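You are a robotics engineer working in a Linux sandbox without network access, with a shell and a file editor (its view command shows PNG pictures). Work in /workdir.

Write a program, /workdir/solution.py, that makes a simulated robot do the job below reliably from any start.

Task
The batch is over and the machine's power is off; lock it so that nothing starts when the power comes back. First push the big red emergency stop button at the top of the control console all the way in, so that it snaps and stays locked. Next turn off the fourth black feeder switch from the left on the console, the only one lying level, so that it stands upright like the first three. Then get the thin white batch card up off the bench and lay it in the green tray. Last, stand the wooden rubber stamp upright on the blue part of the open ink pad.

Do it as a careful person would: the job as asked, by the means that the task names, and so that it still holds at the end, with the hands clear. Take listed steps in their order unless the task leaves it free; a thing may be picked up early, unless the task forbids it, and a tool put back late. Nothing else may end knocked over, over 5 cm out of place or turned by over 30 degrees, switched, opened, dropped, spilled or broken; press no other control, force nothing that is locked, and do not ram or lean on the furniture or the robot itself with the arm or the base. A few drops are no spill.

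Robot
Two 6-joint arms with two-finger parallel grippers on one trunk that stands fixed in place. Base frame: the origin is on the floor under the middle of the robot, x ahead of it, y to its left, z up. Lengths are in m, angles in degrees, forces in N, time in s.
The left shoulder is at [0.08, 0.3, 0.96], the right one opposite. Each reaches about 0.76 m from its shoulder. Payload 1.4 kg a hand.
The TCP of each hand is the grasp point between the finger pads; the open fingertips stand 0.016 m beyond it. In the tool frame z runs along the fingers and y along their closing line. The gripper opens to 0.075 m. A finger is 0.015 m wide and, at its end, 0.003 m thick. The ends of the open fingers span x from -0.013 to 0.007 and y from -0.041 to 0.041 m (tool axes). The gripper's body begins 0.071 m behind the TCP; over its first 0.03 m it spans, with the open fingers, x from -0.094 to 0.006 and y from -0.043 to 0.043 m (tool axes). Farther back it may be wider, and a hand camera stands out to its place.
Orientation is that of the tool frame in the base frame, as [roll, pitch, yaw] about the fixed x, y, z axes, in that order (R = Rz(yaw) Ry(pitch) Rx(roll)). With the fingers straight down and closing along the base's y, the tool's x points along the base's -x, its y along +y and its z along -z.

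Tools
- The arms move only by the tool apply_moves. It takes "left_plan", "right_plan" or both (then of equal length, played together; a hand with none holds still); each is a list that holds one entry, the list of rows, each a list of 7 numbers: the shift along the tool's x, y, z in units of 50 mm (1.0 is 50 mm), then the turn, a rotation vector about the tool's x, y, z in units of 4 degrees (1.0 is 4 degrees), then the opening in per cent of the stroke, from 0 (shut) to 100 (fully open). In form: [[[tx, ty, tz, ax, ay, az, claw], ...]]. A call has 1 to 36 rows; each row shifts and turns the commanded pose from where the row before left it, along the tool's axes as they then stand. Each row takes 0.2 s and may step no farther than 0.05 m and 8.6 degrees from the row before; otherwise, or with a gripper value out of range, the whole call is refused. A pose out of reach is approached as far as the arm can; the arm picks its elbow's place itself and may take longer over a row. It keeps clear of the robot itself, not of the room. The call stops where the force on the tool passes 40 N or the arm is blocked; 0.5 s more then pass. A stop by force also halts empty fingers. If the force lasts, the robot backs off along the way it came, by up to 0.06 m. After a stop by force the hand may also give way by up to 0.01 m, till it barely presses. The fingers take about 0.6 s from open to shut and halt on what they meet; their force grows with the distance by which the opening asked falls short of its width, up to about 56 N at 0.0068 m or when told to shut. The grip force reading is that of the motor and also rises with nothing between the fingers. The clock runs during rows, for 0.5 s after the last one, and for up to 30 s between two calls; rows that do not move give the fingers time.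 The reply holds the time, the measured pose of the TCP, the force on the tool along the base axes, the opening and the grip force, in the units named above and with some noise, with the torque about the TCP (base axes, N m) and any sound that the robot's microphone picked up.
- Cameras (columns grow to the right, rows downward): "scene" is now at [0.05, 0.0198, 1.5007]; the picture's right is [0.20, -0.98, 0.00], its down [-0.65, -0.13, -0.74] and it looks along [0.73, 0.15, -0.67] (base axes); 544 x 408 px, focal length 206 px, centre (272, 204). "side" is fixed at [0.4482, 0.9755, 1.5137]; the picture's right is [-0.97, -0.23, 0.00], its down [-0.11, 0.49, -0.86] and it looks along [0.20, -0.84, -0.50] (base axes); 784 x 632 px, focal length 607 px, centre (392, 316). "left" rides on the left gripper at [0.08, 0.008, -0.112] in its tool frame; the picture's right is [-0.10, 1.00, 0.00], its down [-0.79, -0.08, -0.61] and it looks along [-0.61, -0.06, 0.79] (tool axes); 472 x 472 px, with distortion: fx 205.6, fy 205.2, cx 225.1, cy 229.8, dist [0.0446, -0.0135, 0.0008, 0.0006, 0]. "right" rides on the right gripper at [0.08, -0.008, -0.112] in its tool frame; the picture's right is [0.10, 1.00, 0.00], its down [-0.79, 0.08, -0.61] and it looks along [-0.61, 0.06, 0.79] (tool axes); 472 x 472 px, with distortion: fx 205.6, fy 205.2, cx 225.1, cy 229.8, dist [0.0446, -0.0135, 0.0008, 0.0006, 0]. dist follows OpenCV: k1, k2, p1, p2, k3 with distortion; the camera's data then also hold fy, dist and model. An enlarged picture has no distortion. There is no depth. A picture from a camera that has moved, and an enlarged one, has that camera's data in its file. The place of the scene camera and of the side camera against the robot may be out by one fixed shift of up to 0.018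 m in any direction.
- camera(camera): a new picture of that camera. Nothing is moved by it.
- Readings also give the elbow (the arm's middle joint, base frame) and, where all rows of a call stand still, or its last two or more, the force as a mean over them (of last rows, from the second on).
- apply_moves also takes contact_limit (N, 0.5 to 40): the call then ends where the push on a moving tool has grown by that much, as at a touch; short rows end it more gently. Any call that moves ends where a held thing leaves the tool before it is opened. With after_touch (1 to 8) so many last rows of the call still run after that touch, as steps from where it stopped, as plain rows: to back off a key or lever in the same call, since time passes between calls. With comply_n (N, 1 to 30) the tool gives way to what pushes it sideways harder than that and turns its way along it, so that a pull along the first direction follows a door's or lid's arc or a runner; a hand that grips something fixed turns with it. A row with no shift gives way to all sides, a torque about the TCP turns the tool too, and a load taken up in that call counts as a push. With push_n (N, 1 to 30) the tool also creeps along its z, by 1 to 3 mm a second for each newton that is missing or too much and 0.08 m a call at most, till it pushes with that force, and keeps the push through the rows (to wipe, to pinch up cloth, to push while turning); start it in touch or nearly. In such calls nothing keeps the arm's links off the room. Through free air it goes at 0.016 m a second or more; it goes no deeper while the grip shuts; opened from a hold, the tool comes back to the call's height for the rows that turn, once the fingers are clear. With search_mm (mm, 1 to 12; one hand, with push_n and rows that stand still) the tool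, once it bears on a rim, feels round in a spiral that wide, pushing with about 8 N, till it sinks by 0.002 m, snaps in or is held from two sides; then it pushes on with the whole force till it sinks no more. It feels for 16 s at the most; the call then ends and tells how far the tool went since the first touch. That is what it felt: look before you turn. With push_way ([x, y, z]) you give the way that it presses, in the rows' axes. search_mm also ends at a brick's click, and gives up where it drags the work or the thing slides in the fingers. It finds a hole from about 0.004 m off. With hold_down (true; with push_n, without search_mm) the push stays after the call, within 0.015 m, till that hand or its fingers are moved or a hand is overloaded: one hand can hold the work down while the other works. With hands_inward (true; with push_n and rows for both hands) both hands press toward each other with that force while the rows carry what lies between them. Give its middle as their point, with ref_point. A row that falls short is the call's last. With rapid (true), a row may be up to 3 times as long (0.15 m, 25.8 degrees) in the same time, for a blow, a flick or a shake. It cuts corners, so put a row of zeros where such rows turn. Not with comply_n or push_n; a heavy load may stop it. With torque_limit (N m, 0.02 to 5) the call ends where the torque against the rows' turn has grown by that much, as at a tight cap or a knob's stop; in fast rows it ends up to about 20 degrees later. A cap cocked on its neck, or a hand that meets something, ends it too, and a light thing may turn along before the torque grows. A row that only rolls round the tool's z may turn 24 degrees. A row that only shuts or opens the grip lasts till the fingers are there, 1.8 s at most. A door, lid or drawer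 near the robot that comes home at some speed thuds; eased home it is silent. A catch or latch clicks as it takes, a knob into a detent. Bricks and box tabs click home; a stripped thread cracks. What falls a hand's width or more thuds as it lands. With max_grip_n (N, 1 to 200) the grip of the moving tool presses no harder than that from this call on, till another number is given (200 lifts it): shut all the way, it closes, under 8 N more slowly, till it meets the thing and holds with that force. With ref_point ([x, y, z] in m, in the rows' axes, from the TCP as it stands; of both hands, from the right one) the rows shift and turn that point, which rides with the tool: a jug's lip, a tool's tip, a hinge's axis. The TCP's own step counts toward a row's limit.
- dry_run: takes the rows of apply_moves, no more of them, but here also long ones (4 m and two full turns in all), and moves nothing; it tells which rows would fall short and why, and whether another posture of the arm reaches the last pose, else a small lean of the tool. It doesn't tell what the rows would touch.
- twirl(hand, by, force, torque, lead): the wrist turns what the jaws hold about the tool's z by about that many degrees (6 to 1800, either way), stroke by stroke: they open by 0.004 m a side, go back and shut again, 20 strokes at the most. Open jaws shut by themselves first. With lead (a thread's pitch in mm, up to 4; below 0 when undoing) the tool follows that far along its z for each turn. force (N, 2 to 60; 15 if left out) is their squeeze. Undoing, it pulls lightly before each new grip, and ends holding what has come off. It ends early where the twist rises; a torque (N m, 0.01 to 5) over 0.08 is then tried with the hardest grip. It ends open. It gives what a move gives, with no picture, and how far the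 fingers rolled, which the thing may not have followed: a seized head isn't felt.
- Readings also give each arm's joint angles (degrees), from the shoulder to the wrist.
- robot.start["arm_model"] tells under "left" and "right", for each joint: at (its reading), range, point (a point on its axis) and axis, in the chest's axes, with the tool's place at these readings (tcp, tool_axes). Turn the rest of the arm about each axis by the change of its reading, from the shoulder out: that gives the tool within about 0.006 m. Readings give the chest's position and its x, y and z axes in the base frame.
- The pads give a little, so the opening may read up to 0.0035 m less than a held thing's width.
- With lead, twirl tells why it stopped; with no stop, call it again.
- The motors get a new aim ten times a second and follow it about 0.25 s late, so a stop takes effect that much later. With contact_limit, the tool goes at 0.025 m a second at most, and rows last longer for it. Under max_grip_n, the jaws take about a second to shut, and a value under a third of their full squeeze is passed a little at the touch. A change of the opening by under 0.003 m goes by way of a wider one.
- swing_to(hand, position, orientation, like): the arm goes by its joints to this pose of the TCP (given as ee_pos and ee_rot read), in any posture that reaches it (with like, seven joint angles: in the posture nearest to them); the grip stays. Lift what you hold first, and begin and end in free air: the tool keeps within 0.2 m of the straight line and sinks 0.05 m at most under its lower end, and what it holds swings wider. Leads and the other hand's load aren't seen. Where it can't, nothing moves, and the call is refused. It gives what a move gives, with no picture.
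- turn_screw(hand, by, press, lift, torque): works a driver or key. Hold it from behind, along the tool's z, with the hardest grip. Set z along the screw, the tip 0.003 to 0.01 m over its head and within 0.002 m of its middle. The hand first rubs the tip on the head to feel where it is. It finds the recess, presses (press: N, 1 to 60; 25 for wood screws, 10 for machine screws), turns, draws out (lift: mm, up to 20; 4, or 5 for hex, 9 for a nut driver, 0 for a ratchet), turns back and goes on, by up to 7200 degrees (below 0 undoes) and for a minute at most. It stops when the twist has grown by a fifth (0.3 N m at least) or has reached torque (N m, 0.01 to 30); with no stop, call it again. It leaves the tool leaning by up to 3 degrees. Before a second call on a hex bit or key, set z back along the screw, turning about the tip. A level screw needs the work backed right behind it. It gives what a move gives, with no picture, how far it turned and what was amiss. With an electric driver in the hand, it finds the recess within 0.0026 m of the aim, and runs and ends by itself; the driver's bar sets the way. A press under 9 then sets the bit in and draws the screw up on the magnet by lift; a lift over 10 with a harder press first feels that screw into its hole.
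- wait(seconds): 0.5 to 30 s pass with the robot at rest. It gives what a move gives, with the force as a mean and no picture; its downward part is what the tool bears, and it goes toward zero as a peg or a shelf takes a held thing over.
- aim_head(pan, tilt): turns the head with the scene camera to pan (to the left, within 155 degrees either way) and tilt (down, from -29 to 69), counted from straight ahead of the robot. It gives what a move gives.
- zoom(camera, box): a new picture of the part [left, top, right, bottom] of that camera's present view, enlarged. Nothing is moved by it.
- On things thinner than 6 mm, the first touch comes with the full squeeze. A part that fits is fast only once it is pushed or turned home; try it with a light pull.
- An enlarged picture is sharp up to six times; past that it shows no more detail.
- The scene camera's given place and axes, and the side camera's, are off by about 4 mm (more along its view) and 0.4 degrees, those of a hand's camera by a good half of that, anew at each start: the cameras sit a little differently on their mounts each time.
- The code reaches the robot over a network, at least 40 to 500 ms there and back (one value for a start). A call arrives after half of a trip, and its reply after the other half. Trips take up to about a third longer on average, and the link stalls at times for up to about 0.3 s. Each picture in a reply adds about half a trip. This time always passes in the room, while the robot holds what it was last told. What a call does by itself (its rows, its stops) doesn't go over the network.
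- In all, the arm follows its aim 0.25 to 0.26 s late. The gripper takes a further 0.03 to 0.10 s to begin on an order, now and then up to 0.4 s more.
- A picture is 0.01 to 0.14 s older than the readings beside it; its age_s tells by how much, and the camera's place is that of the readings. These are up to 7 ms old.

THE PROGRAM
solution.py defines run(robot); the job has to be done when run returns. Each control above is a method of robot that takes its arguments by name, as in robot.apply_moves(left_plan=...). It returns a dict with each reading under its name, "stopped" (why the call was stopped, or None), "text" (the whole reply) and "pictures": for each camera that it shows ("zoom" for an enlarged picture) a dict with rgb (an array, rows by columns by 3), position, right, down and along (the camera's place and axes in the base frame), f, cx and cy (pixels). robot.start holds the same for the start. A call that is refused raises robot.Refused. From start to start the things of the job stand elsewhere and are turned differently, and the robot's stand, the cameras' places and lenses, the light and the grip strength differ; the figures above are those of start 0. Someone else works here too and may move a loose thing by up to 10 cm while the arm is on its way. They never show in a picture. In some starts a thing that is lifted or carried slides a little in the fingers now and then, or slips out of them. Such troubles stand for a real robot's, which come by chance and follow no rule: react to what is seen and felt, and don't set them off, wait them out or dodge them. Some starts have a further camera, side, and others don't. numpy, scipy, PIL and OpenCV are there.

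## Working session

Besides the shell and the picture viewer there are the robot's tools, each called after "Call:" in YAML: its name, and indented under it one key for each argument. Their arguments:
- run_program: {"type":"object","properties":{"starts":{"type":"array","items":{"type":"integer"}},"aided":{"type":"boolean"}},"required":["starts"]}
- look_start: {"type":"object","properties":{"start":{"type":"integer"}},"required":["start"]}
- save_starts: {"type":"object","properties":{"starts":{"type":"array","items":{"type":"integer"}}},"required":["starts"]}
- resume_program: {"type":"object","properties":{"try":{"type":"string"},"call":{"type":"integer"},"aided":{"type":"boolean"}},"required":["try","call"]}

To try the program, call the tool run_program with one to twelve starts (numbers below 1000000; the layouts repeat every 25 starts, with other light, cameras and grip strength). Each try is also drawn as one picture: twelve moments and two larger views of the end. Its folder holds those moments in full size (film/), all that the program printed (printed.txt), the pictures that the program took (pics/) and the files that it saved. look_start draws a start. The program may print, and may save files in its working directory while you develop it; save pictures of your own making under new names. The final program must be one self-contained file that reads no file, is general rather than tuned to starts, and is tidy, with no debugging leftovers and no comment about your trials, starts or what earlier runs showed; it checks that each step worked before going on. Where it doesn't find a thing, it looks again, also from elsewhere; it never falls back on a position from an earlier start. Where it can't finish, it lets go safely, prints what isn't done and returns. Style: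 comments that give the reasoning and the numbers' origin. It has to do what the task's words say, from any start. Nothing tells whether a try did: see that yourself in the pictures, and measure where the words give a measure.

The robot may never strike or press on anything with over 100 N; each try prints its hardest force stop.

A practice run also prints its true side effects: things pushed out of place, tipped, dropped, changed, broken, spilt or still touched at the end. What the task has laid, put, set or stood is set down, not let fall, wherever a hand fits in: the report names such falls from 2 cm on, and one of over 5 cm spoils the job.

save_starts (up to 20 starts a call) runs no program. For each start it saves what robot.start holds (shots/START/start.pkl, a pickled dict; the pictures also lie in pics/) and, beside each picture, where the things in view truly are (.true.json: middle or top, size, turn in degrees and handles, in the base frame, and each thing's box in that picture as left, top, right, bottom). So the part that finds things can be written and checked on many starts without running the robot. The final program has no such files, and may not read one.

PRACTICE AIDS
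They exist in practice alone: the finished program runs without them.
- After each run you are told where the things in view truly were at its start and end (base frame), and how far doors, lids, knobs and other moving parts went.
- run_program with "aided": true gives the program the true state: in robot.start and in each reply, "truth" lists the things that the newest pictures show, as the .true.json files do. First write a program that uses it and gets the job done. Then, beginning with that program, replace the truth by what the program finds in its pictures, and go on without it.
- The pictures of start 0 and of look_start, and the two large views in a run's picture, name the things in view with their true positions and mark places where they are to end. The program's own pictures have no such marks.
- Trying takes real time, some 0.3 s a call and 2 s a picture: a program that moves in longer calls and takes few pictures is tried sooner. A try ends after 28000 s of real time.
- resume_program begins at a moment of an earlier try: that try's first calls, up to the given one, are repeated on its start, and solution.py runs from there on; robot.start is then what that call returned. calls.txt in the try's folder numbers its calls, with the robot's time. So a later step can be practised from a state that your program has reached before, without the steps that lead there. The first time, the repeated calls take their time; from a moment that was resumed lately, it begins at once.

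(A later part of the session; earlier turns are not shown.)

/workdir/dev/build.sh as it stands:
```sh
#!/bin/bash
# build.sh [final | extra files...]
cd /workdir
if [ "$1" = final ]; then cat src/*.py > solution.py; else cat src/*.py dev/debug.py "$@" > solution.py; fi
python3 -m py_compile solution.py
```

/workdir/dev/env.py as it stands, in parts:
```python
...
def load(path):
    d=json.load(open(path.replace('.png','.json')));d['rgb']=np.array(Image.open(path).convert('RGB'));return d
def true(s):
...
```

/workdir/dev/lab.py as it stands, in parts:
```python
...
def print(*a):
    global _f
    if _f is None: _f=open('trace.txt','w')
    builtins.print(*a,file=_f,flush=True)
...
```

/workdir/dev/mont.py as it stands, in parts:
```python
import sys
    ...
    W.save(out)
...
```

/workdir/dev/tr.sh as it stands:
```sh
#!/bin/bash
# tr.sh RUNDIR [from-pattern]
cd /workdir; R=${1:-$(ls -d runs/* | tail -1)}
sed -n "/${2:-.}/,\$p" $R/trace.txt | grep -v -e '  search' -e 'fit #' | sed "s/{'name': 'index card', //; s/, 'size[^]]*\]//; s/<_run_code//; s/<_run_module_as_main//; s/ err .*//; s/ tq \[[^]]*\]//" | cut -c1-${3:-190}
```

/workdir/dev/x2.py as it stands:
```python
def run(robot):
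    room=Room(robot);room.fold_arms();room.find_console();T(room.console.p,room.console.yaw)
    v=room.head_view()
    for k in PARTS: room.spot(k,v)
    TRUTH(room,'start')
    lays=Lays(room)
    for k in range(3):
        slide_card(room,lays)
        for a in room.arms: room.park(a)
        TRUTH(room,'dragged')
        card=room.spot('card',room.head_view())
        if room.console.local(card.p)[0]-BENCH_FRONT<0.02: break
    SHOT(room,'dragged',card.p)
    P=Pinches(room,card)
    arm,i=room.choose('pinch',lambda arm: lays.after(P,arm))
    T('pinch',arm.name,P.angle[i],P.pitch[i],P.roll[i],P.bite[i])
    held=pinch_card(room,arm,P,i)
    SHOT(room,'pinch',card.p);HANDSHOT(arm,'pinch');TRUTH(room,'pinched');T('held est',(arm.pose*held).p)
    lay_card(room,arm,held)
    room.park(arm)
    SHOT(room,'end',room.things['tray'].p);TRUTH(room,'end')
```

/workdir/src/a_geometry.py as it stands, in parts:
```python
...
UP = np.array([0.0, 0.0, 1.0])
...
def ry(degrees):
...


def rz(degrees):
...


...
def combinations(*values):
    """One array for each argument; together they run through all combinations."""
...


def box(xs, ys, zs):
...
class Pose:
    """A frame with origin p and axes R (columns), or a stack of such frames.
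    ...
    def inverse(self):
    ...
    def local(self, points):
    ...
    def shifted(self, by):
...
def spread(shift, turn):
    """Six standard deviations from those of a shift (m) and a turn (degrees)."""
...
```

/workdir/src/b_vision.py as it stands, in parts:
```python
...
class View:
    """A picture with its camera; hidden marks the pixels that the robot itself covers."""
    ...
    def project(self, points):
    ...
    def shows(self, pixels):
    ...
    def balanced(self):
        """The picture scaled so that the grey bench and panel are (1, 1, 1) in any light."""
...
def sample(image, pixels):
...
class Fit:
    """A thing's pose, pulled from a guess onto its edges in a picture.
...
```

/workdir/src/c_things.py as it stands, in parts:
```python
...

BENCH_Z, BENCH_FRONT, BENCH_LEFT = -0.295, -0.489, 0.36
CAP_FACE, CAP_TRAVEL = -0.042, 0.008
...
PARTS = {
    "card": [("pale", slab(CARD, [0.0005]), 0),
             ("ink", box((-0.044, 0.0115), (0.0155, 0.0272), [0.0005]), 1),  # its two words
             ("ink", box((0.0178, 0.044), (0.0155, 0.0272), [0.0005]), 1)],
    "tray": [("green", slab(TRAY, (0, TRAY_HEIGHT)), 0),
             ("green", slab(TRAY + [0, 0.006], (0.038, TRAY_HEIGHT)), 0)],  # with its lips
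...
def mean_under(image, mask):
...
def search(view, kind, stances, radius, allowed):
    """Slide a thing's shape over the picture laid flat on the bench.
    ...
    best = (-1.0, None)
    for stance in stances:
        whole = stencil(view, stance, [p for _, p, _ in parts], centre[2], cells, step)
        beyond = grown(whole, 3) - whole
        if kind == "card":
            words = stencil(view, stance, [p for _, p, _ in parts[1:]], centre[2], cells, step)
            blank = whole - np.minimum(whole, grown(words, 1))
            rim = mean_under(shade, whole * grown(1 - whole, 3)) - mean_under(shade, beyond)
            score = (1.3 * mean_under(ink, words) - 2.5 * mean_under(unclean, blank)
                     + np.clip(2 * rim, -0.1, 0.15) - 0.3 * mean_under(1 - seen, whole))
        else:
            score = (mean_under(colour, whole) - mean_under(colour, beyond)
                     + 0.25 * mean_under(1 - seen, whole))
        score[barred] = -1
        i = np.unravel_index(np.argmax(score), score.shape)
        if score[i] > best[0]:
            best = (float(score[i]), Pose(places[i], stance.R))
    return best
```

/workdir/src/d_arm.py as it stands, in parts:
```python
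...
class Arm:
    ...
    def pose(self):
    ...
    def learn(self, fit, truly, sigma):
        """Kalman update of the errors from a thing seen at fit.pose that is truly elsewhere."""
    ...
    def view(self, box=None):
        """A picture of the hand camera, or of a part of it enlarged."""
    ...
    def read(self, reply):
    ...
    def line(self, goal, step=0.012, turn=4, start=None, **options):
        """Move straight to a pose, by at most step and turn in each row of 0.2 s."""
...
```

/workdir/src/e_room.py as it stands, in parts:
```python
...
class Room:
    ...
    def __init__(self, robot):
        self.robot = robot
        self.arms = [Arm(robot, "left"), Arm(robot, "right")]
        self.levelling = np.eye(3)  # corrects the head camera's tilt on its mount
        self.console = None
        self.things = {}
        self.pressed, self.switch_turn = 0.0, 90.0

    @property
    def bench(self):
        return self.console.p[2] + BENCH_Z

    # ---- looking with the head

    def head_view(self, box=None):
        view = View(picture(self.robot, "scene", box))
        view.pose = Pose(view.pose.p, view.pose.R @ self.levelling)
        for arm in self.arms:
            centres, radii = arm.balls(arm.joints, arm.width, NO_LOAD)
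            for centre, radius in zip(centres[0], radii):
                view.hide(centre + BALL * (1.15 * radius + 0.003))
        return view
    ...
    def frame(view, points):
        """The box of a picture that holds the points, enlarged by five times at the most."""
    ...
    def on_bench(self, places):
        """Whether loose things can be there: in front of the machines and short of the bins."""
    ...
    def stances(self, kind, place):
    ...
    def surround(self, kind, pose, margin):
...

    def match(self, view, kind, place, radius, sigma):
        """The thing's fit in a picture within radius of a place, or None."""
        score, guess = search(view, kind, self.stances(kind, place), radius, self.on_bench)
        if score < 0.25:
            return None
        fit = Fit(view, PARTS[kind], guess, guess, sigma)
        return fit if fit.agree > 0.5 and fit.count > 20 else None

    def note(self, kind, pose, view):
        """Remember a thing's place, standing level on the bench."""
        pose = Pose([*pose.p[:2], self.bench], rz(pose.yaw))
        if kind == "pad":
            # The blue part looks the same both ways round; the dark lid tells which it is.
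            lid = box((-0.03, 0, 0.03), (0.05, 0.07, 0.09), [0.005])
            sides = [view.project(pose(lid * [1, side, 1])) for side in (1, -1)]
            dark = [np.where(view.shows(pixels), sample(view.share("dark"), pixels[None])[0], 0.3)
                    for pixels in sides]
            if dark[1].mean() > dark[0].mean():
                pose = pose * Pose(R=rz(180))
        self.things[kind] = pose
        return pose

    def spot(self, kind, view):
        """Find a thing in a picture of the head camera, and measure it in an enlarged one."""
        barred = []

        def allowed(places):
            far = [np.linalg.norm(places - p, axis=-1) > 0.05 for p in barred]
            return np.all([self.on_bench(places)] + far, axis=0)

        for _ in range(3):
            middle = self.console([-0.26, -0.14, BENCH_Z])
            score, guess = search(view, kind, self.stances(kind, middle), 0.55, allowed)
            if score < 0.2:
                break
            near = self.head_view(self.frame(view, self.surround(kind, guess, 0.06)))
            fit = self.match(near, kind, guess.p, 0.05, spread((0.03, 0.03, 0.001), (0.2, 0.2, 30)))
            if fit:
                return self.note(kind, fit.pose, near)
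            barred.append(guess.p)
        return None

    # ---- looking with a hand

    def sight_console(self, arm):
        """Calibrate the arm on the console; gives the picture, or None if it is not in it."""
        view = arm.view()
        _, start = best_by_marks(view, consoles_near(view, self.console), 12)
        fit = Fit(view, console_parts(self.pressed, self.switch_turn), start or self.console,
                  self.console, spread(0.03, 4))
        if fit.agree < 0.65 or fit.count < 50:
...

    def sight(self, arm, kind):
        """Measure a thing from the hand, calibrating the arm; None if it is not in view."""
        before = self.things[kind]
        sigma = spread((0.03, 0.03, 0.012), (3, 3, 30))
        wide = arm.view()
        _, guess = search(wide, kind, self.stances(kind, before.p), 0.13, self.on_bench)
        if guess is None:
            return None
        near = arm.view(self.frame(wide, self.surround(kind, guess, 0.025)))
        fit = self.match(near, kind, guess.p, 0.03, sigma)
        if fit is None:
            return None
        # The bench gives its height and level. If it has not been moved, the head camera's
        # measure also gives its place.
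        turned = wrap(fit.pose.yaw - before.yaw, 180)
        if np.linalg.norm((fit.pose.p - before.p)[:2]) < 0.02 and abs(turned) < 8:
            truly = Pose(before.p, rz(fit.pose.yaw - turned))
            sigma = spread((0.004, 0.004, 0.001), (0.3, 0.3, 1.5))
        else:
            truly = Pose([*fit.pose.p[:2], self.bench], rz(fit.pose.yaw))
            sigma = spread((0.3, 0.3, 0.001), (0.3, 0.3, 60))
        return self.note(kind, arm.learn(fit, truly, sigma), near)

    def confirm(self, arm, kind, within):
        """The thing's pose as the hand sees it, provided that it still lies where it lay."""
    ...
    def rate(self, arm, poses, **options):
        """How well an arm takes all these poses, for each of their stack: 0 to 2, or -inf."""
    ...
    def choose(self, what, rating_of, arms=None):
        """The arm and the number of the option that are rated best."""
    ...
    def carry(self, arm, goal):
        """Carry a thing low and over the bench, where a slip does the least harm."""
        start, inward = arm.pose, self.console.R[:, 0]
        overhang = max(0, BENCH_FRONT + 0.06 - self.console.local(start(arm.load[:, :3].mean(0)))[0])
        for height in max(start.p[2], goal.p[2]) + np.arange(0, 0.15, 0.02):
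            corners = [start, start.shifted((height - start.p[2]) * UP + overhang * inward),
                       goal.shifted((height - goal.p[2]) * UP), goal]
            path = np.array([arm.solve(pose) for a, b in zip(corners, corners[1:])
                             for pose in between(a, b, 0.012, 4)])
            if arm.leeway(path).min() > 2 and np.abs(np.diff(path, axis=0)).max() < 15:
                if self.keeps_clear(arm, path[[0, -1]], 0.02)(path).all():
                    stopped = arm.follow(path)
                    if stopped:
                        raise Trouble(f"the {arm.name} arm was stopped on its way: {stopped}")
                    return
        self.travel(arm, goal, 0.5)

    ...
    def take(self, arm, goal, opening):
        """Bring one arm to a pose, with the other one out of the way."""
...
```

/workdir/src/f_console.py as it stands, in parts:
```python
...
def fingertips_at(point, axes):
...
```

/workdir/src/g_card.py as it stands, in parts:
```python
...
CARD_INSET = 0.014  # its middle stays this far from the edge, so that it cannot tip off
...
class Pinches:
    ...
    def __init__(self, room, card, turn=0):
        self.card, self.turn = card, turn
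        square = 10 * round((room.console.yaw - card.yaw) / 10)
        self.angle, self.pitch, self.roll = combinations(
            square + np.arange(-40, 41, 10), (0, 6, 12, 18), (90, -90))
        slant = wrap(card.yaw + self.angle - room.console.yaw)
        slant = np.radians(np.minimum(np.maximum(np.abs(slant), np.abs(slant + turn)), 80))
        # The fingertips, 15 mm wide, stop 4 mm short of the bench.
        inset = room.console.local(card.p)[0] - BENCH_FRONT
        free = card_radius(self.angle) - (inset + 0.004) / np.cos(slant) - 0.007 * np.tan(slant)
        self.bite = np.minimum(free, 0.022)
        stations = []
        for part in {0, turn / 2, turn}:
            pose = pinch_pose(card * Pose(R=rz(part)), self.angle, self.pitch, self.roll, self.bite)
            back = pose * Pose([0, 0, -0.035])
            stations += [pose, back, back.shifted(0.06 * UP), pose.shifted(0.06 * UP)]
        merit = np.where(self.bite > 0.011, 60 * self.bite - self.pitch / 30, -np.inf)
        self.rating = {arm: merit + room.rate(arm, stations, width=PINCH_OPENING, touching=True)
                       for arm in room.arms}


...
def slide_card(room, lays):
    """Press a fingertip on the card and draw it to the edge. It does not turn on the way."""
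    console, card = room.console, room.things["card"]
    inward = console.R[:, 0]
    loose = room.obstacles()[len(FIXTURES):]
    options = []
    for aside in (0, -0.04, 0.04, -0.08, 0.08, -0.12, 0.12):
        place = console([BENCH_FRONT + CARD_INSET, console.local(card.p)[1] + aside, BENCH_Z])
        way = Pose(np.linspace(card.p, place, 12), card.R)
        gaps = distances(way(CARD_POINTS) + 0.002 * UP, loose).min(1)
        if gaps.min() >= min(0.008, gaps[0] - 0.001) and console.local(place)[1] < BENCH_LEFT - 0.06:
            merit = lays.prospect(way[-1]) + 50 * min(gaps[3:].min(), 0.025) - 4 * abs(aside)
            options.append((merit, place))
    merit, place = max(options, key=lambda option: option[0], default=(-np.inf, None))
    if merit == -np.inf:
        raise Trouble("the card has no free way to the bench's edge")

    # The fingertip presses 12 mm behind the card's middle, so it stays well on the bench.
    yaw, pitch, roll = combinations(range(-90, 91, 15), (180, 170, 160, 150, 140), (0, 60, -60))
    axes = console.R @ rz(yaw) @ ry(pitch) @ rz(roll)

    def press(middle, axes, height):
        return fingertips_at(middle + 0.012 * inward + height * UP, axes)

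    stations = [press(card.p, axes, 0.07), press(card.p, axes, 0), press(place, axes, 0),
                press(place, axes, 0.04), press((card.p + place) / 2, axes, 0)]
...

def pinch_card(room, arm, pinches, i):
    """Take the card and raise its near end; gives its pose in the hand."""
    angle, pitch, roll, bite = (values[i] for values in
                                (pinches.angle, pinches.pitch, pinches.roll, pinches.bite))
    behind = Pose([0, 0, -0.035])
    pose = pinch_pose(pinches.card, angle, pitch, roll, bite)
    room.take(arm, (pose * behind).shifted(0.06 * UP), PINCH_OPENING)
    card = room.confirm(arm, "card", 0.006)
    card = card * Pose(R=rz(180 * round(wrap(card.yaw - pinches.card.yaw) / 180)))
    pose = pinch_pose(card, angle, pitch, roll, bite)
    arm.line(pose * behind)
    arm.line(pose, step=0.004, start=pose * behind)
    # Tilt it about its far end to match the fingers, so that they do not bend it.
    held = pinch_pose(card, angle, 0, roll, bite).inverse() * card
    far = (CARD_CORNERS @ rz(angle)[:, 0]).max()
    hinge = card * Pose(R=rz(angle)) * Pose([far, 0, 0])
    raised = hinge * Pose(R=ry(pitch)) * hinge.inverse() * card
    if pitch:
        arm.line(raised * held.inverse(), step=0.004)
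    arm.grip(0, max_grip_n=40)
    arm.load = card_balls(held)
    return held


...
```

```bash
cd /workdir && cat > dev/e1.py <<'E'
exec(open('dev/env.py').read())
cases=[('011_start2',2,[(0.371,-0.267,179),(0.351,-0.235,180)]),('011_start4',4,[(0.334,0.259,179),(0.318,0.259,179)]),('010_start0',0,[(0.376,0.398,-104)]),('009_start1',1,[(0.349,0.188,121)])]
for run,s,cards in cases:
    c=true(s)['console']
    for f in sorted(glob.glob(f'runs/{run}/pics/*_zoom.png')):
        v=View(load(f))
        if v.pose.p[2]<1.4 or v.pose.p[1]>0.5 or v.f[0]<700: continue
        for x,y,yaw in cards:
            t=Pose([x,y,0.88],rz(yaw))
            if not v.shows(v.project(t.p)): continue
            sc,g=search(v,'card',[t],0.03,lambda p:np.ones(p.shape[:-1],bool))
            if sc<0.55: continue
            ft=Fit(v,PARTS['card'],g,g,spread((0.03,0.03,0.003),(0.2,0.2,3)))
            if ft.agree<0.7: continue
            C=ft.pose*t.inverse()*c
            xs=np.arange(-0.47,-0.515,-0.001);L=c.local(t.p)
            ys=L[1]+np.r_[np.arange(-0.12,-0.07,0.002),np.arange(0.07,0.12,0.002)]
            P=np.stack(np.broadcast_arrays(xs[:,None],ys,BENCH_Z),-1);uv=v.project(C(P))
            lum=np.where(v.shows(uv),sample(v.rgb.mean(2).astype(np.float32),uv),np.nan)
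            pr=np.nanmedian(lum,1);d=-np.diff(np.log(pr))
            pk=[(round(float(xs[i]-0.0005),4),round(float(d[i]),2)) for i in range(1,len(d)-1) if d[i]>0.015 and d[i]>d[i-1] and d[i]>=d[i+1]]
            print(run,f[-12:],(x,y),'shift',(ft.pose.p-t.p).round(3),'cam',c.local(v.pose.p).round(2),pk[:3])
E
python3 dev/e1.py 2>/dev/null
```

```text
011_start2 036_zoom.png (0.371, -0.267) shift [-0.016 -0.005 -0.004] cam [-0.78  0.19  0.32] [(-0.4865, 0.15), (-0.4895, 0.12), (-0.5005, 0.31)]
011_start2 054_zoom.png (0.371, -0.267) shift [-0.036  0.026 -0.004] cam [-0.78  0.19  0.32] [(-0.4785, 0.04), (-0.4825, 0.19), (-0.4965, 0.28)]
011_start2 054_zoom.png (0.351, -0.235) shift [-0.016 -0.006 -0.004] cam [-0.78  0.19  0.32] [(-0.4855, 0.12), (-0.4885, 0.08), (-0.5005, 0.17)]
011_start4 036_zoom.png (0.334, 0.259) shift [ 0.006  0.011 -0.001] cam [-0.73 -0.28  0.32] [(-0.4855, 0.16), (-0.4885, 0.06), (-0.4985, 0.36)]
011_start4 036_zoom.png (0.318, 0.259) shift [ 0.022  0.011 -0.001] cam [-0.73 -0.28  0.32] [(-0.5015, 0.16), (-0.5045, 0.06)]
011_start4 037_zoom.png (0.334, 0.259) shift [ 0.006  0.011 -0.001] cam [-0.73 -0.28  0.32] [(-0.4855, 0.16), (-0.4885, 0.06), (-0.4985, 0.37)]
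011_start4 037_zoom.png (0.318, 0.259) shift [ 0.022  0.011 -0.001] cam [-0.73 -0.28  0.32] [(-0.5015, 0.16), (-0.5045, 0.06)]
011_start4 054_zoom.png (0.334, 0.259) shift [-0.01   0.011 -0.001] cam [-0.73 -0.28  0.32] [(-0.4725, 0.06), (-0.4825, 0.37), (-0.4905, 0.02)]
011_start4 054_zoom.png (0.318, 0.259) shift [ 0.006  0.011 -0.001] cam [-0.73 -0.28  0.32] [(-0.4855, 0.18), (-0.4885, 0.06), (-0.4985, 0.37)]
010_start0 049_zoom.png (0.376, 0.398) shift [-0.013 -0.004 -0.001] cam [-0.78 -0.28  0.32] [(-0.4865, 0.05), (-0.4895, 0.04), (-0.5005, 0.14)]
010_start0 052_zoom.png (0.376, 0.398) shift [-0.013 -0.004 -0.001] cam [-0.78 -0.28  0.32] [(-0.4865, 0.05), (-0.4895, 0.03), (-0.5005, 0.15)]
010_start0 066_zoom.png (0.376, 0.398) shift [-0.013 -0.004 -0.001] cam [-0.78 -0.28  0.32] [(-0.4865, 0.08), (-0.4895, 0.03), (-0.5005, 0.14)]
010_start0 074_zoom.png (0.376, 0.398) shift [-0.013 -0.004 -0.001] cam [-0.78 -0.28  0.32] [(-0.4865, 0.08), (-0.4895, 0.02), (-0.5005, 0.13)]
010_start0 080_zoom.png (0.376, 0.398) shift [-0.013 -0.004 -0.001] cam [-0.78 -0.28  0.32] [(-0.4765, 0.02), (-0.4865, 0.06), (-0.4915, 0.02)]
009_start1 014_zoom.png (0.349, 0.188) shift [-0.004  0.002  0.001] cam [-0.73 -0.19  0.31] [(-0.4855, 0.05), (-0.4885, 0.1), (-0.4965, 0.02)]
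```

```bash
cd /workdir && cat > dev/ed.py <<'E'
def sub(f,a,b):
    f='/workdir/src/'+[x for x in __import__('os').listdir('/workdir/src') if x.startswith(f)][0]
    s=open(f).read(); assert s.count(a)==1,(f,a,s.count(a)); open(f,'w').write(s.replace(a,b))
def cut(f,a,b,new):
    f='/workdir/src/'+[x for x in __import__('os').listdir('/workdir/src') if x.startswith(f)][0]
    s=open(f).read(); i=s.index(a); j=s.index(b,i+1) if b else len(s); open(f,'w').write(s[:i]+new+s[j:])
E
python3 - <<'E'
exec(open('dev/ed.py').read())
sub('c_','-0.295, -0.489, 0.36','-0.295, -0.488, 0.36')
sub('c_','''            score = (1.3 * mean_under(ink, words) - 2.5 * mean_under(unclean, blank)
                     + np.clip(2 * rim, -0.1, 0.15) - 0.3 * mean_under(1 - seen, whole))''','''            inked = mean_under(ink, words)  # letters fill about half of a word; a shadow all
            score = (1.3 * np.minimum(inked, 0.4 + 0.2 * inked) - 2.5 * mean_under(unclean, blank)
                     + np.clip(2 * rim, -0.1, 0.15) - 0.3 * mean_under(1 - seen, whole))''')
cut('e_','    def match(self','    def note(self','''    def locate(self, kind, wide, enlarge, place, radius, sigma):
        """Seek a thing round a place in a picture, and fit it in an enlarged one; or None."""
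        barred = []

        def allowed(places):
            far = [np.linalg.norm(places - p, axis=-1) > 0.04 for p in barred]
            return np.all([self.on_bench(places)] + far, axis=0)

        for _ in range(3):
            score, rough = search(wide, kind, self.stances(kind, place), radius, allowed)
            if score < 0.18:
                break
            barred.append(rough.p)
            margin = 0.02 + 0.04 * np.linalg.norm(rough.p - wide.pose.p)
            near = enlarge(self.frame(wide, self.surround(kind, rough, margin)))
            score, guess = search(near, kind, self.stances(kind, rough.p), 0.04, self.on_bench)
            if score > 0.25:
                fit = Fit(near, PARTS[kind], guess, guess, sigma)
                if fit.agree > 0.5 and fit.count > 20:
                    return fit
        return None

''')
cut('e_','    def spot(self','    # ---- looking with a hand','''    def spot(self, kind, view):
        """Find a thing anywhere on the bench in a picture of the head camera; or None."""
        fit = self.locate(kind, view, self.head_view, self.console([-0.26, -0.14, BENCH_Z]), 0.55,
                          spread((0.03, 0.03, 0.001), (0.2, 0.2, 30)))
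        if fit and kind == "card":
            self.measure_edge(fit)
        return fit and self.note(kind, fit.pose, fit.view)

    def measure_edge(self, fit):
        """Refine the bench's edge beside the card: the light falls at its rim and 31 mm lower."""
        x, y, _ = self.console.local(fit.pose.p)
        if x < BENCH_FRONT + 0.05:
            xs = BENCH_FRONT + np.arange(-0.012, 0.0121, 0.001)
            beside = y + np.outer((-1, 1), np.arange(0.08, 0.13, 0.002)).ravel()
            light = np.log(fit.view.balanced().mean(2) + 0.02)
            score = 0
            for z in (BENCH_Z, BENCH_Z - 0.031):
                pixels = fit.view.project(self.console(box(xs, beside, [z])))
                profile = np.median(sample(light, pixels.reshape(len(xs), -1, 2)), axis=1)
                score = score + np.tanh((profile[4:] - profile[:-4]) / 0.2)
            if score.max() > 0.6:
                self.edge = xs[2:-2][score.argmax()]

''')
cut('e_','    def sight(self, arm, kind)','        if fit is None:\n            return None\n        # The bench gives','''    def sight(self, arm, kind, moved=False):
        """Measure a thing from the hand, calibrating the arm; None if it is not in view."""
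        before = self.things[kind]
        fit = self.locate(kind, arm.view(), arm.view, before.p, 0.13,
                          spread((0.03, 0.03, 0.012), (3, 3, 30)))
''')
sub('e_','if np.linalg.norm((fit.pose.p - before.p)[:2]) < 0.02 and abs(turned) < 8:','if np.linalg.norm((fit.pose.p - before.p)[:2]) < 0.02 and abs(turned) < 8 and not moved:')
sub('e_','arm.learn(fit, truly, sigma), near)','arm.learn(fit, truly, sigma), fit.view)')
sub('e_','''        self.console = None
''','''        self.console, self.edge = None, BENCH_FRONT
''')
sub('e_','''    # ---- looking with the head
''','''    def inset(self, point):
        """How far a point lies in from the bench's front edge."""
        return self.console.local(point)[0] - self.edge

    # ---- looking with the head
''')
sub('e_','max(0, BENCH_FRONT + 0.06 - self.console.local(start(arm.load[:, :3].mean(0)))[0])','max(0, 0.06 - self.inset(start(arm.load[:, :3].mean(0))))')
sub('g_','''        inset = room.console.local(card.p)[0] - BENCH_FRONT
''','''        inset = room.inset(card.p)
''')
sub('g_','place = console([BENCH_FRONT + CARD_INSET,','place = console([room.edge + CARD_INSET,')
cut('g_','    # The fingertip presses 12 mm behind','def pinch_card','''    # The fingertip presses 20 mm behind the card's middle, so it stays well on the bench.
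    yaw, pitch, roll = combinations(range(-90, 91, 15), (180, 170, 160, 150, 140), (0, 60, -60))
    axes = console.R @ rz(yaw) @ ry(pitch) @ rz(roll)

    def press(middle, axes, height):
        return fingertips_at(middle + 0.02 * inward + height * UP, axes)

    stations = [press(card.p, axes, 0.07), press(card.p, axes, -0.005), press(place, axes, -0.005),
                press(place, axes, 0.04), press((card.p + place) / 2, axes, 0)]
    arm, i = room.choose("the card", lambda arm: room.rate(arm, stations, width=0, touching=True)
                         - (180 - pitch) / 60 - np.abs(yaw) / 300 - np.abs(roll) / 200)
    room.take(arm, stations[0][i], 0.0)
    card = room.confirm(arm, "card", 0.015)
    arm.line(press(card.p, axes[i], 0.025))
    card = room.confirm(arm, "card", 0.015)
    for _ in range(4):
        # The arm is a spring: aiming 12 mm too low presses with about 7 N, and the hand then
        # trails by some 18 mm. Drawn faster than 15 mm a second, it slips on the card.
        aim, end = (press(middle, axes[i], -0.012) for middle in (card.p, place))
        arm.line(press(card.p, axes[i], 0.015))
        arm.line(aim, step=0.005, free=False)
        for _ in range(3):
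            rest = (end.p - arm.pose.p) * [1, 1, 0]
            if rest @ inward > -0.002 or np.linalg.norm(aim.p - end.p) > 0.02 > np.linalg.norm(rest) > 0.03:
                break
            arm.line(aim.shifted(rest), step=0.003, start=aim, free=False)
            aim = aim.shifted(rest)
        arm.line(arm.pose.shifted(0.03 * UP), step=0.008, start=aim)
        card = room.sight(arm, "card", moved=True)
        if card is None or room.inset(card.p) < CARD_INSET + 0.003:
            return
        place = card.p + (CARD_INSET - room.inset(card.p)) * inward


''')
sub('g_',"if rest @ inward > -0.002 or np.linalg.norm(aim.p - end.p) > 0.02 > np.linalg.norm(rest) > 0.03:","if rest @ inward > -0.002 or (aim.p + rest - end.p) @ inward < -0.04:")
E
sed -i "s/if room.console.local(card.p)\[0\]-BENCH_FRONT<0.02: break/T('edge',room.edge)\n        if room.inset(card.p)<0.02: break/" dev/x2.py; dev/build.sh dev/x2.py
```

```text
(no output)
```

Call:
run_program:
  starts: [4,2]
  aided: true

```text
start 4: the program crashed; ended at 89 s after 57 calls; force stops 0; side effects: none; picture: runs/014_start4/film.png
truly, at the start (base frame, m): emergency stop middle [0.738, 0.32, 1.175], slid to 0.0 (shut 0.0, open 0.008); end cap feeder switch middle [0.757, 0.417, 1.015], turned to 90.0 degrees (shut 0.0, open 90.0); index card middle [0.385, 0.259, 0.88], turned 179.0 degrees; passed tray middle [0.463, 0.008, 0.9], turned 165.0 degrees; rubber stamp middle [0.646, 0.319, 0.919], turned -138.0 degrees; ink pad top [0.357, 0.6, 0.894], turned -128.0 degrees; ink pad middle [0.385, 0.578, 0.888], turned -128.0 degrees; kitchen scale tare button middle [0.564, -0.415, 0.899], slid to -0.0 (shut 0.0, open 0.002); tools drawer middle [0.531, 0.32, 0.766],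 slid to 0.0 (shut 0.0, open 0.4); kitchen scale middle [0.65, -0.36, 0.889], turned -90.0 degrees; left cupboard door middle [0.319, -0.573, 0.466], turned to 0.0 degrees (shut 0.0, open 110.0)
truly, at the end (base frame, m): emergency stop middle [0.738, 0.32, 1.175], slid to 0.0 (shut 0.0, open 0.008); end cap feeder switch middle [0.757, 0.417, 1.015], turned to 90.0 degrees (shut 0.0, open 90.0); index card middle [0.286, 0.223, 0.88], turned 178.0 degrees; passed tray middle [0.463, 0.008, 0.9], turned 165.0 degrees; rubber stamp middle [0.646, 0.319, 0.919], turned -138.0 degrees; ink pad top [0.357, 0.6, 0.894], turned -128.0 degrees; ink pad middle [0.385, 0.578, 0.888], turned -128.0 degrees; tools drawer middle [0.531, 0.32, 0.766], slid to 0.0 (shut 0.0, open 0.4); keys drawer middle [0.531, 0.32, 0.651], slid to 0.0 (shut 0.0, open 0.4)
truly, parts that move: emergency stop slides from 0 (shut) to 8 (open) mm: 0 at the start, 0 to 0 on the way, 0 at the end; end cap feeder switch turns from 0 (shut) to 90 (open) degrees: 90 at the start, 90 to 90 on the way, 90 at the end; kitchen scale tare button slides from 0 (shut) to 2 (open) mm: -0 at the start, -0 to -0 on the way, -0 at the end; tools drawer slides from 0 (shut) to 400 (open) mm: 0 at the start, 0 to 0 on the way, 0 at the end; left cupboard door turns from 0 (shut) to 110 (open) degrees: 0 at the start, 0 to 0 on the way, 0 at the end; left press button slides from 0 (shut) to 4 (open) mm: -0 at the start, -0 to -0 on the way, -0 at the end; keys drawer slides from 0 (shut) to 400 (open) mm: 0 at the start, 0 to 0 on the way, 0 at the end; feed rate knob turns from -120 (shut) to 120 (open) degrees: 0 at the start, 0 to 0 on the way, 0 at the end
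Traceback (most recent call last):
  File "solution.py", line 1531, in run
    held=pinch_card(room,arm,P,i)
  File "solution.py", line 1400, in pinch_card
    card = room.confirm(arm, "card", 0.006)
  File "solution.py", line 999, in confirm
    raise Trouble(f"the {kind} is no longer where it was")
<run_path>.Trouble: the card is no longer where it was

start 2: the program ran to its end; ended at 131 s after 91 calls; force stops 0; side effects: none; picture: runs/014_start2/film.png
truly, at the start (base frame, m): emergency stop middle [0.788, -0.23, 1.175], slid to 0.0 (shut 0.0, open 0.008); end cap feeder switch middle [0.807, -0.133, 1.015], turned to 90.0 degrees (shut 0.0, open 90.0); index card middle [0.471, -0.237, 0.88], turned -180.0 degrees; passed tray middle [0.454, -0.412, 0.9], turned -22.0 degrees; rubber stamp middle [0.461, -0.164, 0.919], turned -122.0 degrees; ink pad top [0.415, 0.065, 0.894], turned -158.0 degrees; ink pad middle [0.429, 0.031, 0.888], turned -158.0 degrees; tools drawer middle [0.581, -0.23, 0.766], slid to 0.0 (shut 0.0, open 0.4); keys drawer middle [0.581, -0.23, 0.651], slid to 0.0 (shut 0.0, open 0.4)
truly, at the end (base frame, m): emergency stop middle [0.788, -0.23, 1.175], slid to 0.0 (shut 0.0, open 0.008); end cap feeder switch middle [0.807, -0.133, 1.015], turned to 90.0 degrees (shut 0.0, open 90.0); index card middle [0.464, -0.421, 0.883], turned 168.0 degrees; passed tray middle [0.455, -0.412, 0.9], turned -22.0 degrees; rubber stamp middle [0.461, -0.164, 0.919], turned -122.0 degrees; ink pad top [0.415, 0.065, 0.894], turned -158.0 degrees
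truly, parts that move: emergency stop slides from 0 (shut) to 8 (open) mm: 0 at the start, 0 to 0 on the way, 0 at the end; end cap feeder switch turns from 0 (shut) to 90 (open) degrees: 90 at the start, 90 to 90 on the way, 90 at the end; tools drawer slides from 0 (shut) to 400 (open) mm: 0 at the start, 0 to 0 on the way, 0 at the end; keys drawer slides from 0 (shut) to 400 (open) mm: 0 at the start, 0 to 0 on the way, 0 at the end; left press button slides from 0 (shut) to 4 (open) mm: -0 at the start, -0 to -0 on the way, -0 at the end; feed rate knob turns from -120 (shut) to 120 (open) degrees: 0 at the start, 0 to 0 on the way, 0 at the end; pressure regulator turns from -120 (shut) to 120 (open) degrees: 120 at the start, 120 to 120 on the way, 120 at the end; clear button slides from 0 (shut) to 4 (open) mm: -0 at the start, -0 to -0 on the way, -0 at the end
```

```bash
cd /workdir && dev/tr.sh runs/014_start2 "choose the card" 170; dev/tr.sh runs/014_start4 "choose the card" 170; cd runs/014_start2; python3 ../../dev/mont.py 4 400 s_pinch_scene.jpg s_pinch_hand.jpg s_hover_scene.jpg s_hover_hand.jpg s_down_scene.jpg s_open_scene.jpg s_back_scene.jpg s_end_scene.jpg; ls s_*
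```

```text
   choose the card {'left': (0, 195, -inf), 'right': (77, 195, 1.59)}
  32.3 r sweep<travel<take 26 p [ 0.4775 -0.246   0.9548] lag [ 0. -0. -3.] F [-11.  -2.  -4.] w 0.0 41.1  
   learn agree 0.80 n 144 tool moved [-6.6 -9.6 -2.7] [-1.  -1.3 -0.1] left [2.1 0.9 0.3] [-0.   0.5 -0.1]
   note card [ 0.4623 -0.2449  0.8753] 180 console frame [-0.3436 -0.0063] -180
  35.3 r line<slide_card 4 p [ 0.4779 -0.2454  0.9151] lag [-2.  3. -6.] F [-1. -1.  2.] w 0.0 40.7  
   learn agree 0.80 n 131 tool moved [-0.3 -0.3 -0.2] [-0.1 -0.2 -0.1] left [0.4 0.2 0.1] [0.2 0.3 0.1]
   note card [ 0.4627 -0.2446  0.8753] 180 console frame [-0.3432 -0.0061] -180
  37.7 r line<slide_card 1 p [ 0.4768 -0.2425  0.9039] lag [-2.  2. -4.] F [-6. -1. -2.] w 0.0 40.8  
  39.7 r line<slide_card 6 p [ 0.4769 -0.2427  0.8928] lag [ -2.   2. -18.] F [7. 0. 9.] w 0.0 40.7  
  50.5 r line<slide_card 46 p [ 0.3662 -0.2821  0.891 ] lag [-20.  -4.  -9.] F [4. 2. 5.] w 0.0 40.3  
  52.8 r line<slide_card 7 p [ 0.3475 -0.2835  0.891 ] lag [-22.  -4.  -9.] F [7. 2. 5.] w 0.0 40.7  
  54.8 r line<slide_card 6 p [ 0.3468 -0.2828  0.9214] lag [ 1. -1.  6.] F [-3.  1. -3.] w 0.0 40.7  
   learn agree 0.80 n 135 tool moved [1.4 0.1 2.3] [ 0.2 -0.3  0. ] left [ 1.6  0.3 -0.1] [-0.2 -0.   0. ]
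   note card [ 0.3371 -0.2826  0.8753] 179 console frame [-0.4684 -0.0452] 180
  57.4 r line<slide_card 2 p [ 0.3512 -0.2818  0.9049] lag [1. 1. 0.] F [-3. -1. -1.] w 0.0 40.8  
  59.4 r line<slide_card 6 p [ 0.3533 -0.2812  0.8925] lag [ -3.   0. -17.] F [ 3. -1. 13.] w 0.0 40.9  
  60.7 r line<slide_card 3 p [ 0.3526 -0.2804  0.8929] lag [ -8.   1. -11.] F [ 3. -1.  8.] w 0.0 40.7  
  62.1 r line<slide_card 3 p [ 0.352  -0.2817  0.893 ] lag [-14.  -1. -11.] F [3. 0. 7.] w 0.0 40.7  
  63.5 r line<slide_card 3 p [ 0.3511 -0.2806  0.893 ] lag [-22.   1. -11.] F [ 5. -0.  8.] w 0.0 41.6  
  65.7 r line<slide_card 7 p [ 0.3526 -0.2788  0.9242] lag [-0.  1.  6.] F [ 1. -0. -2.] w 0.0 41.2  
   learn agree 0.81 n 141 tool moved [ 0.4 -0.1  0.2] [-0.1 -0.2 -0. ] left [ 0.5 -0.2  0.1] [ 0.4  0.2 -0. ]
   note card [ 0.3336 -0.2814  0.8753] 179 console frame [-0.4719 -0.044 ] 180
  72.0 r sweep<travel<park 20 p [ 0.0287 -0.5365  1.0284] lag [-1. -4.  6.] F [ 2.  1. -2.] w 0.0 40.7  
   TRUTH dragged 'centre': [0.341, -0.275, 0.88], 'yaw': 180.0, 'tilt': 0, 'foot_top_z': [0.88, 0.881]}
   note card [ 0.3297 -0.2823  0.8753] 179 console frame [-0.4759 -0.0449] 180
edge -0.487
   choose pinch {'left': (0, 72, -inf), 'right': (4, 72, 2.8)}
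pinch right -220 18 -90 0.022
  83.5 r sweep<travel<take 30 p [ 0.2642 -0.2271  0.9485] lag [0. 0. 0.] F [ 1. -1.  1.] w 0.0239 0.1  
   learn agree 0.86 n 137 tool moved [-2.3  1.8 -1.3] [-0.  -0.3  0.1] left [ 1.7 -0.8  0.2] [0.2 0.1 0.3]
   note card [ 0.3314 -0.2831  0.8753] 180 console frame [-0.4741 -0.0456] -180
  86.8 r line<pinch_card 5 p [ 0.2649 -0.2292  0.891 ] lag [ 0. -2. -0.] F [-2. -1.  2.] w 0.0239 0.1  
  89.4 r line<pinch_card 9 p [ 0.2905 -0.2505  0.8793] lag [-0. -2.  5.] F [-0.  5. -2.] w 0.0239 0.0  
  92.0 r line<pinch_card 9 p [ 0.293  -0.2544  0.9156] lag [ 2. -1.  5.] F [-1.  3. -3.] w 0.0239 0.0  
  93.8 r grip<pinch_card 3 p [ 0.2936 -0.2546  0.9185] lag [ 1. -1.  2.] F [-2.  0.  0.] w 0.0 46.9 {'max_grip_n': 40} 
   TRUTH pinched 'centre': [0.346, -0.28, 0.906], 'yaw': -177.0, 'tilt': 18, 'foot_top_z': [0.883, 0.929]}
held est [ 0.3342 -0.2847  0.902 ]
  97.7 r line<lay_card 5 p [ 0.294  -0.2558  0.9398] lag [ 1. -0.  4.] F [-1.  1. -3.] w 0.0 46.7  
 103.2 r carry<lay_card 23 p [ 0.4152 -0.3964  0.9742] lag [-1. -1. -4.] F [-0.  1.  2.] w 0.0 46.4  
   TRUTH hover 'centre': [0.46, -0.425, 0.953], 'yaw': 167.0, 'tilt': 40, 'foot_top_z': [0.924, 0.982]}
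held est [ 0.4484 -0.4308  0.9509] 164.61837198666768
   learn agree 0.98 n 63 tool moved [-1.2  2.3  3.5] [-0.5  0.1  0.5] left [ 1.  -1.  -0.1] [ 0.2 -0.3  0. ]
   note tray [ 0.4437 -0.421   0.8753] 158 console frame [-0.3606 -0.1826] 158
 108.0 r line<lay_card 4 p [ 0.4156 -0.3978  0.9594] lag [-1. -2. -4.] F [-0.  1.  2.] w 0.0 46.3  
 111.0 r line<lay_card 11 p [ 0.4191 -0.3985  0.9329] lag [-4. -2. -8.] F [1. 0. 4.] w 0.0 46.6  
   TRUTH down 'centre': [0.467, -0.429, 0.91], 'yaw': 166.0, 'tilt': 40, 'foot_top_z': [0.883, 0.937]}
held est [ 0.4533 -0.4329  0.9111] 164.93483754730397
 114.9 r grip<lay_card 3 p [ 0.4169 -0.3987  0.9282] lag [-2. -2. -3.] F [-1. -0.  1.] w 0.0122 0.1  
   TRUTH open 'centre': [0.465, -0.429, 0.904], 'yaw': 168.0, 'tilt': 33, 'foot_top_z': [0.883, 0.925]}
 118.6 r line<lay_card 6 p [ 0.4053 -0.3875  0.9338] lag [-3. -1.  2.] F [ 3.  0. -1.] w 0.0122 0.0  
   TRUTH back1 'centre': [0.463, -0.428, 0.904], 'yaw': 169.0, 'tilt': 33, 'foot_top_z': [0.883, 0.926]}
 121.2 r line<lay_card 7 p [ 0.3957 -0.3759  0.9421] lag [1. 0. 8.] F [ 2.  0. -3.] w 0.0122 0.0  
   TRUTH back 'centre': [0.464, -0.421, 0.883], 'yaw': 168.0, 'tilt': 0, 'foot_top_z': [0.883, 0.884]}
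 124.7 r line<lay_card 5 p [ 0.3951 -0.3739  0.9943] lag [ 0. -2.  6.] F [-2. -2. -4.] w 0.0122 0.0  
 129.5 r sweep<travel<park 20 p [ 0.024  -0.5387  1.0312] lag [-0. -0.  4.] F [ 2. -0. -3.] w 0.0122 0.3  
   TRUTH end 'centre': [0.464, -0.421, 0.883], 'yaw': 168.0, 'tilt': 0, 'foot_top_z': [0.883, 0.884]}
   choose the card {'left': (162, 195, 1.83), 'right': (0, 195, -inf)}
  25.6 l sweep<travel<take 21 p [0.411  0.2689 0.9609] lag [ 1. -1. -1.] F [ 2. -0.  0.] w 0.0 40.1  
   learn agree 0.80 n 154 tool moved [ 5.  11.2 -6.8] [1.5 1.7 0.1] left [-1.4 -0.9 -0.1] [ 0.1 -0.4  0.1]
   note card [0.3934 0.2684 0.8782] 179 console frame [-0.3847 -0.0623] 179
  28.1 l line<slide_card 4 p [0.4061 0.2696 0.9194] lag [-1. -3.  2.] F [5. 0. 2.] w 0.0 39.8  
   learn agree 0.78 n 139 tool moved [ 0.5  0.2 -0.5] [0.3 0.3 0.1] left [-0.7 -0.2 -0. ] [-0.4 -0.2 -0.1]
   note card [0.3926 0.2682 0.8782] 179 console frame [-0.3855 -0.0624] 179
  29.9 l line<slide_card 1 p [0.4076 0.2694 0.909 ] lag [-1. -1.  1.] F [ 5. -1.  2.] w 0.0 40.0  
  31.8 l line<slide_card 6 p [0.4065 0.2676 0.8905] lag [ -2.  -1. -15.] F [-2.  0.  9.] w 0.0 39.8  
  38.5 l line<slide_card 30 p [0.3458 0.2693 0.8944] lag [-28.   2. -14.] F [5. 0. 7.] w 0.0 40.1  
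  41.2 l line<slide_card 10 p [0.3203 0.2654 0.8953] lag [-32.   2. -15.] F [4. 1. 7.] w 0.0 39.8  
  43.2 l line<slide_card 7 p [0.32   0.2644 0.9243] lag [ 1. -0.  5.] F [ 1.  0. -2.] w 0.0 40.0  
   learn agree 0.80 n 145 tool moved [-2.   0.6 -4.2] [0.2 0.3 0. ] left [-2.2  0.8  0.3] [-0.3  0.1  0. ]
   note card [0.3015 0.2688 0.8782] 179 console frame [-0.4766 -0.0619] 179
  48.5 l sweep<travel<park 18 p [0.0514 0.538  1.0334] lag [-2. -0.  4.] F [ 0.  0. -2.] w 0.0 40.0  
   TRUTH dragged 'centre': [0.297, 0.26, 0.88], 'yaw': 179.0, 'tilt': 0, 'foot_top_z': [0.88, 0.881]}
   note card [0.3063 0.2704 0.8782] 179 console frame [-0.4718 -0.0603] 179
edge -0.498
   choose the card {'left': (159, 195, 2.0), 'right': (7, 195, 0.54)}
  55.1 l sweep<travel<take 17 p [0.3231 0.2724 0.9629] lag [ 1. -2. -0.] F [-5.  0. -3.] w 0.0 40.0  
   learn agree 0.79 n 150 tool moved [2.1 1.1 1.6] [ 0.1 -0.5  0. ] left [-0.8 -0.8 -0.1] [-0.1  0.1  0.1]
   note card [0.3054 0.2696 0.8782] 179 console frame [-0.4727 -0.0611] 179
  57.5 l line<slide_card 4 p [0.3237 0.2681 0.9198] lag [-2. -1. -4.] F [-1.  1.  1.] w 0.0 40.1  
   learn agree 0.79 n 139 tool moved [ 0.4 -0.1  0.4] [ 0.  -0.1  0. ] left [-0.4  0.1 -0.1] [-0.2 -0.1 -0. ]
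   note card [0.305  0.2697 0.8782] 179 console frame [-0.4731 -0.0609] 179
  59.6 l line<slide_card 1 p [0.322  0.2717 0.908 ] lag [-2. -1. -3.] F [ 1. -1.  2.] w 0.0 40.5  
  61.5 l line<slide_card 6 p [0.3221 0.2698 0.8907] lag [ -2.  -1. -11.] F [5. 2. 9.] w 0.0 40.3  
  65.0 l line<slide_card 14 p [0.3139 0.2348 0.8913] lag [-4. -8. -6.] F [2. 3. 6.] w 0.0 40.4  
  66.0 l line<slide_card 2 p [0.3121 0.2303 0.8913] lag [-5. -8. -6.] F [6. 0. 5.] w 0.0 39.8  
  67.7 l line<slide_card 5 p [0.3113 0.2285 0.9219] lag [ 1. -0.  5.] F [ 1.  0. -2.] w 0.0 40.5  
   learn agree 0.79 n 139 tool moved [-0.2  0.1 -0.5] [0.1 0.1 0. ] left [-0.3  0.2  0.2] [-0.3 -0.   0. ]
   note card [0.2951 0.2311 0.8782] 178 console frame [-0.483  -0.0995] 178
  73.2 l sweep<travel<park 19 p [0.0517 0.5382 1.034 ] lag [-2.  0.  4.] F [-0.  1. -2.] w 0.0 40.4  
   TRUTH dragged 'centre': [0.286, 0.223, 0.88], 'yaw': 178.0, 'tilt': 0, 'foot_top_z': [0.88, 0.881]}
   note card [0.2961 0.233  0.8782] 178 console frame [-0.482  -0.0976] 178
edge -0.498
   choose pinch {'left': (0, 72, -inf), 'right': (13, 72, 3.25)}
pinch right -140 12 90 0.022
  87.8 r sweep<travel<take 48 p [0.2228 0.1839 0.9428] lag [-1.  1. -4.] F [-1.  0.  4.] w 0.0238 0.0  
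   learn agree 0.89 n 125 tool moved [ 2.5 -1.5 -5.1] [-0.9 -1.6 -0.6] left [ 4.6 -3.1  0.2] [-0.1  0.1 -0.7]
   note card [0.2876 0.2144 0.8782] 175 console frame [-0.4905 -0.1162] 175
!! Trouble the card is no longer where it was
s_back_scene.jpg
s_back_side.jpg
s_down_hand.jpg
s_down_scene.jpg
s_down_side.jpg
s_dragged_scene.jpg
s_dragged_side.jpg
s_end_scene.jpg
s_end_side.jpg
s_hover_hand.jpg
s_hover_scene.jpg
s_hover_side.jpg
s_open_scene.jpg
s_open_side.jpg
s_pinch_hand.jpg
s_pinch_scene.jpg
s_pinch_side.jpg
```

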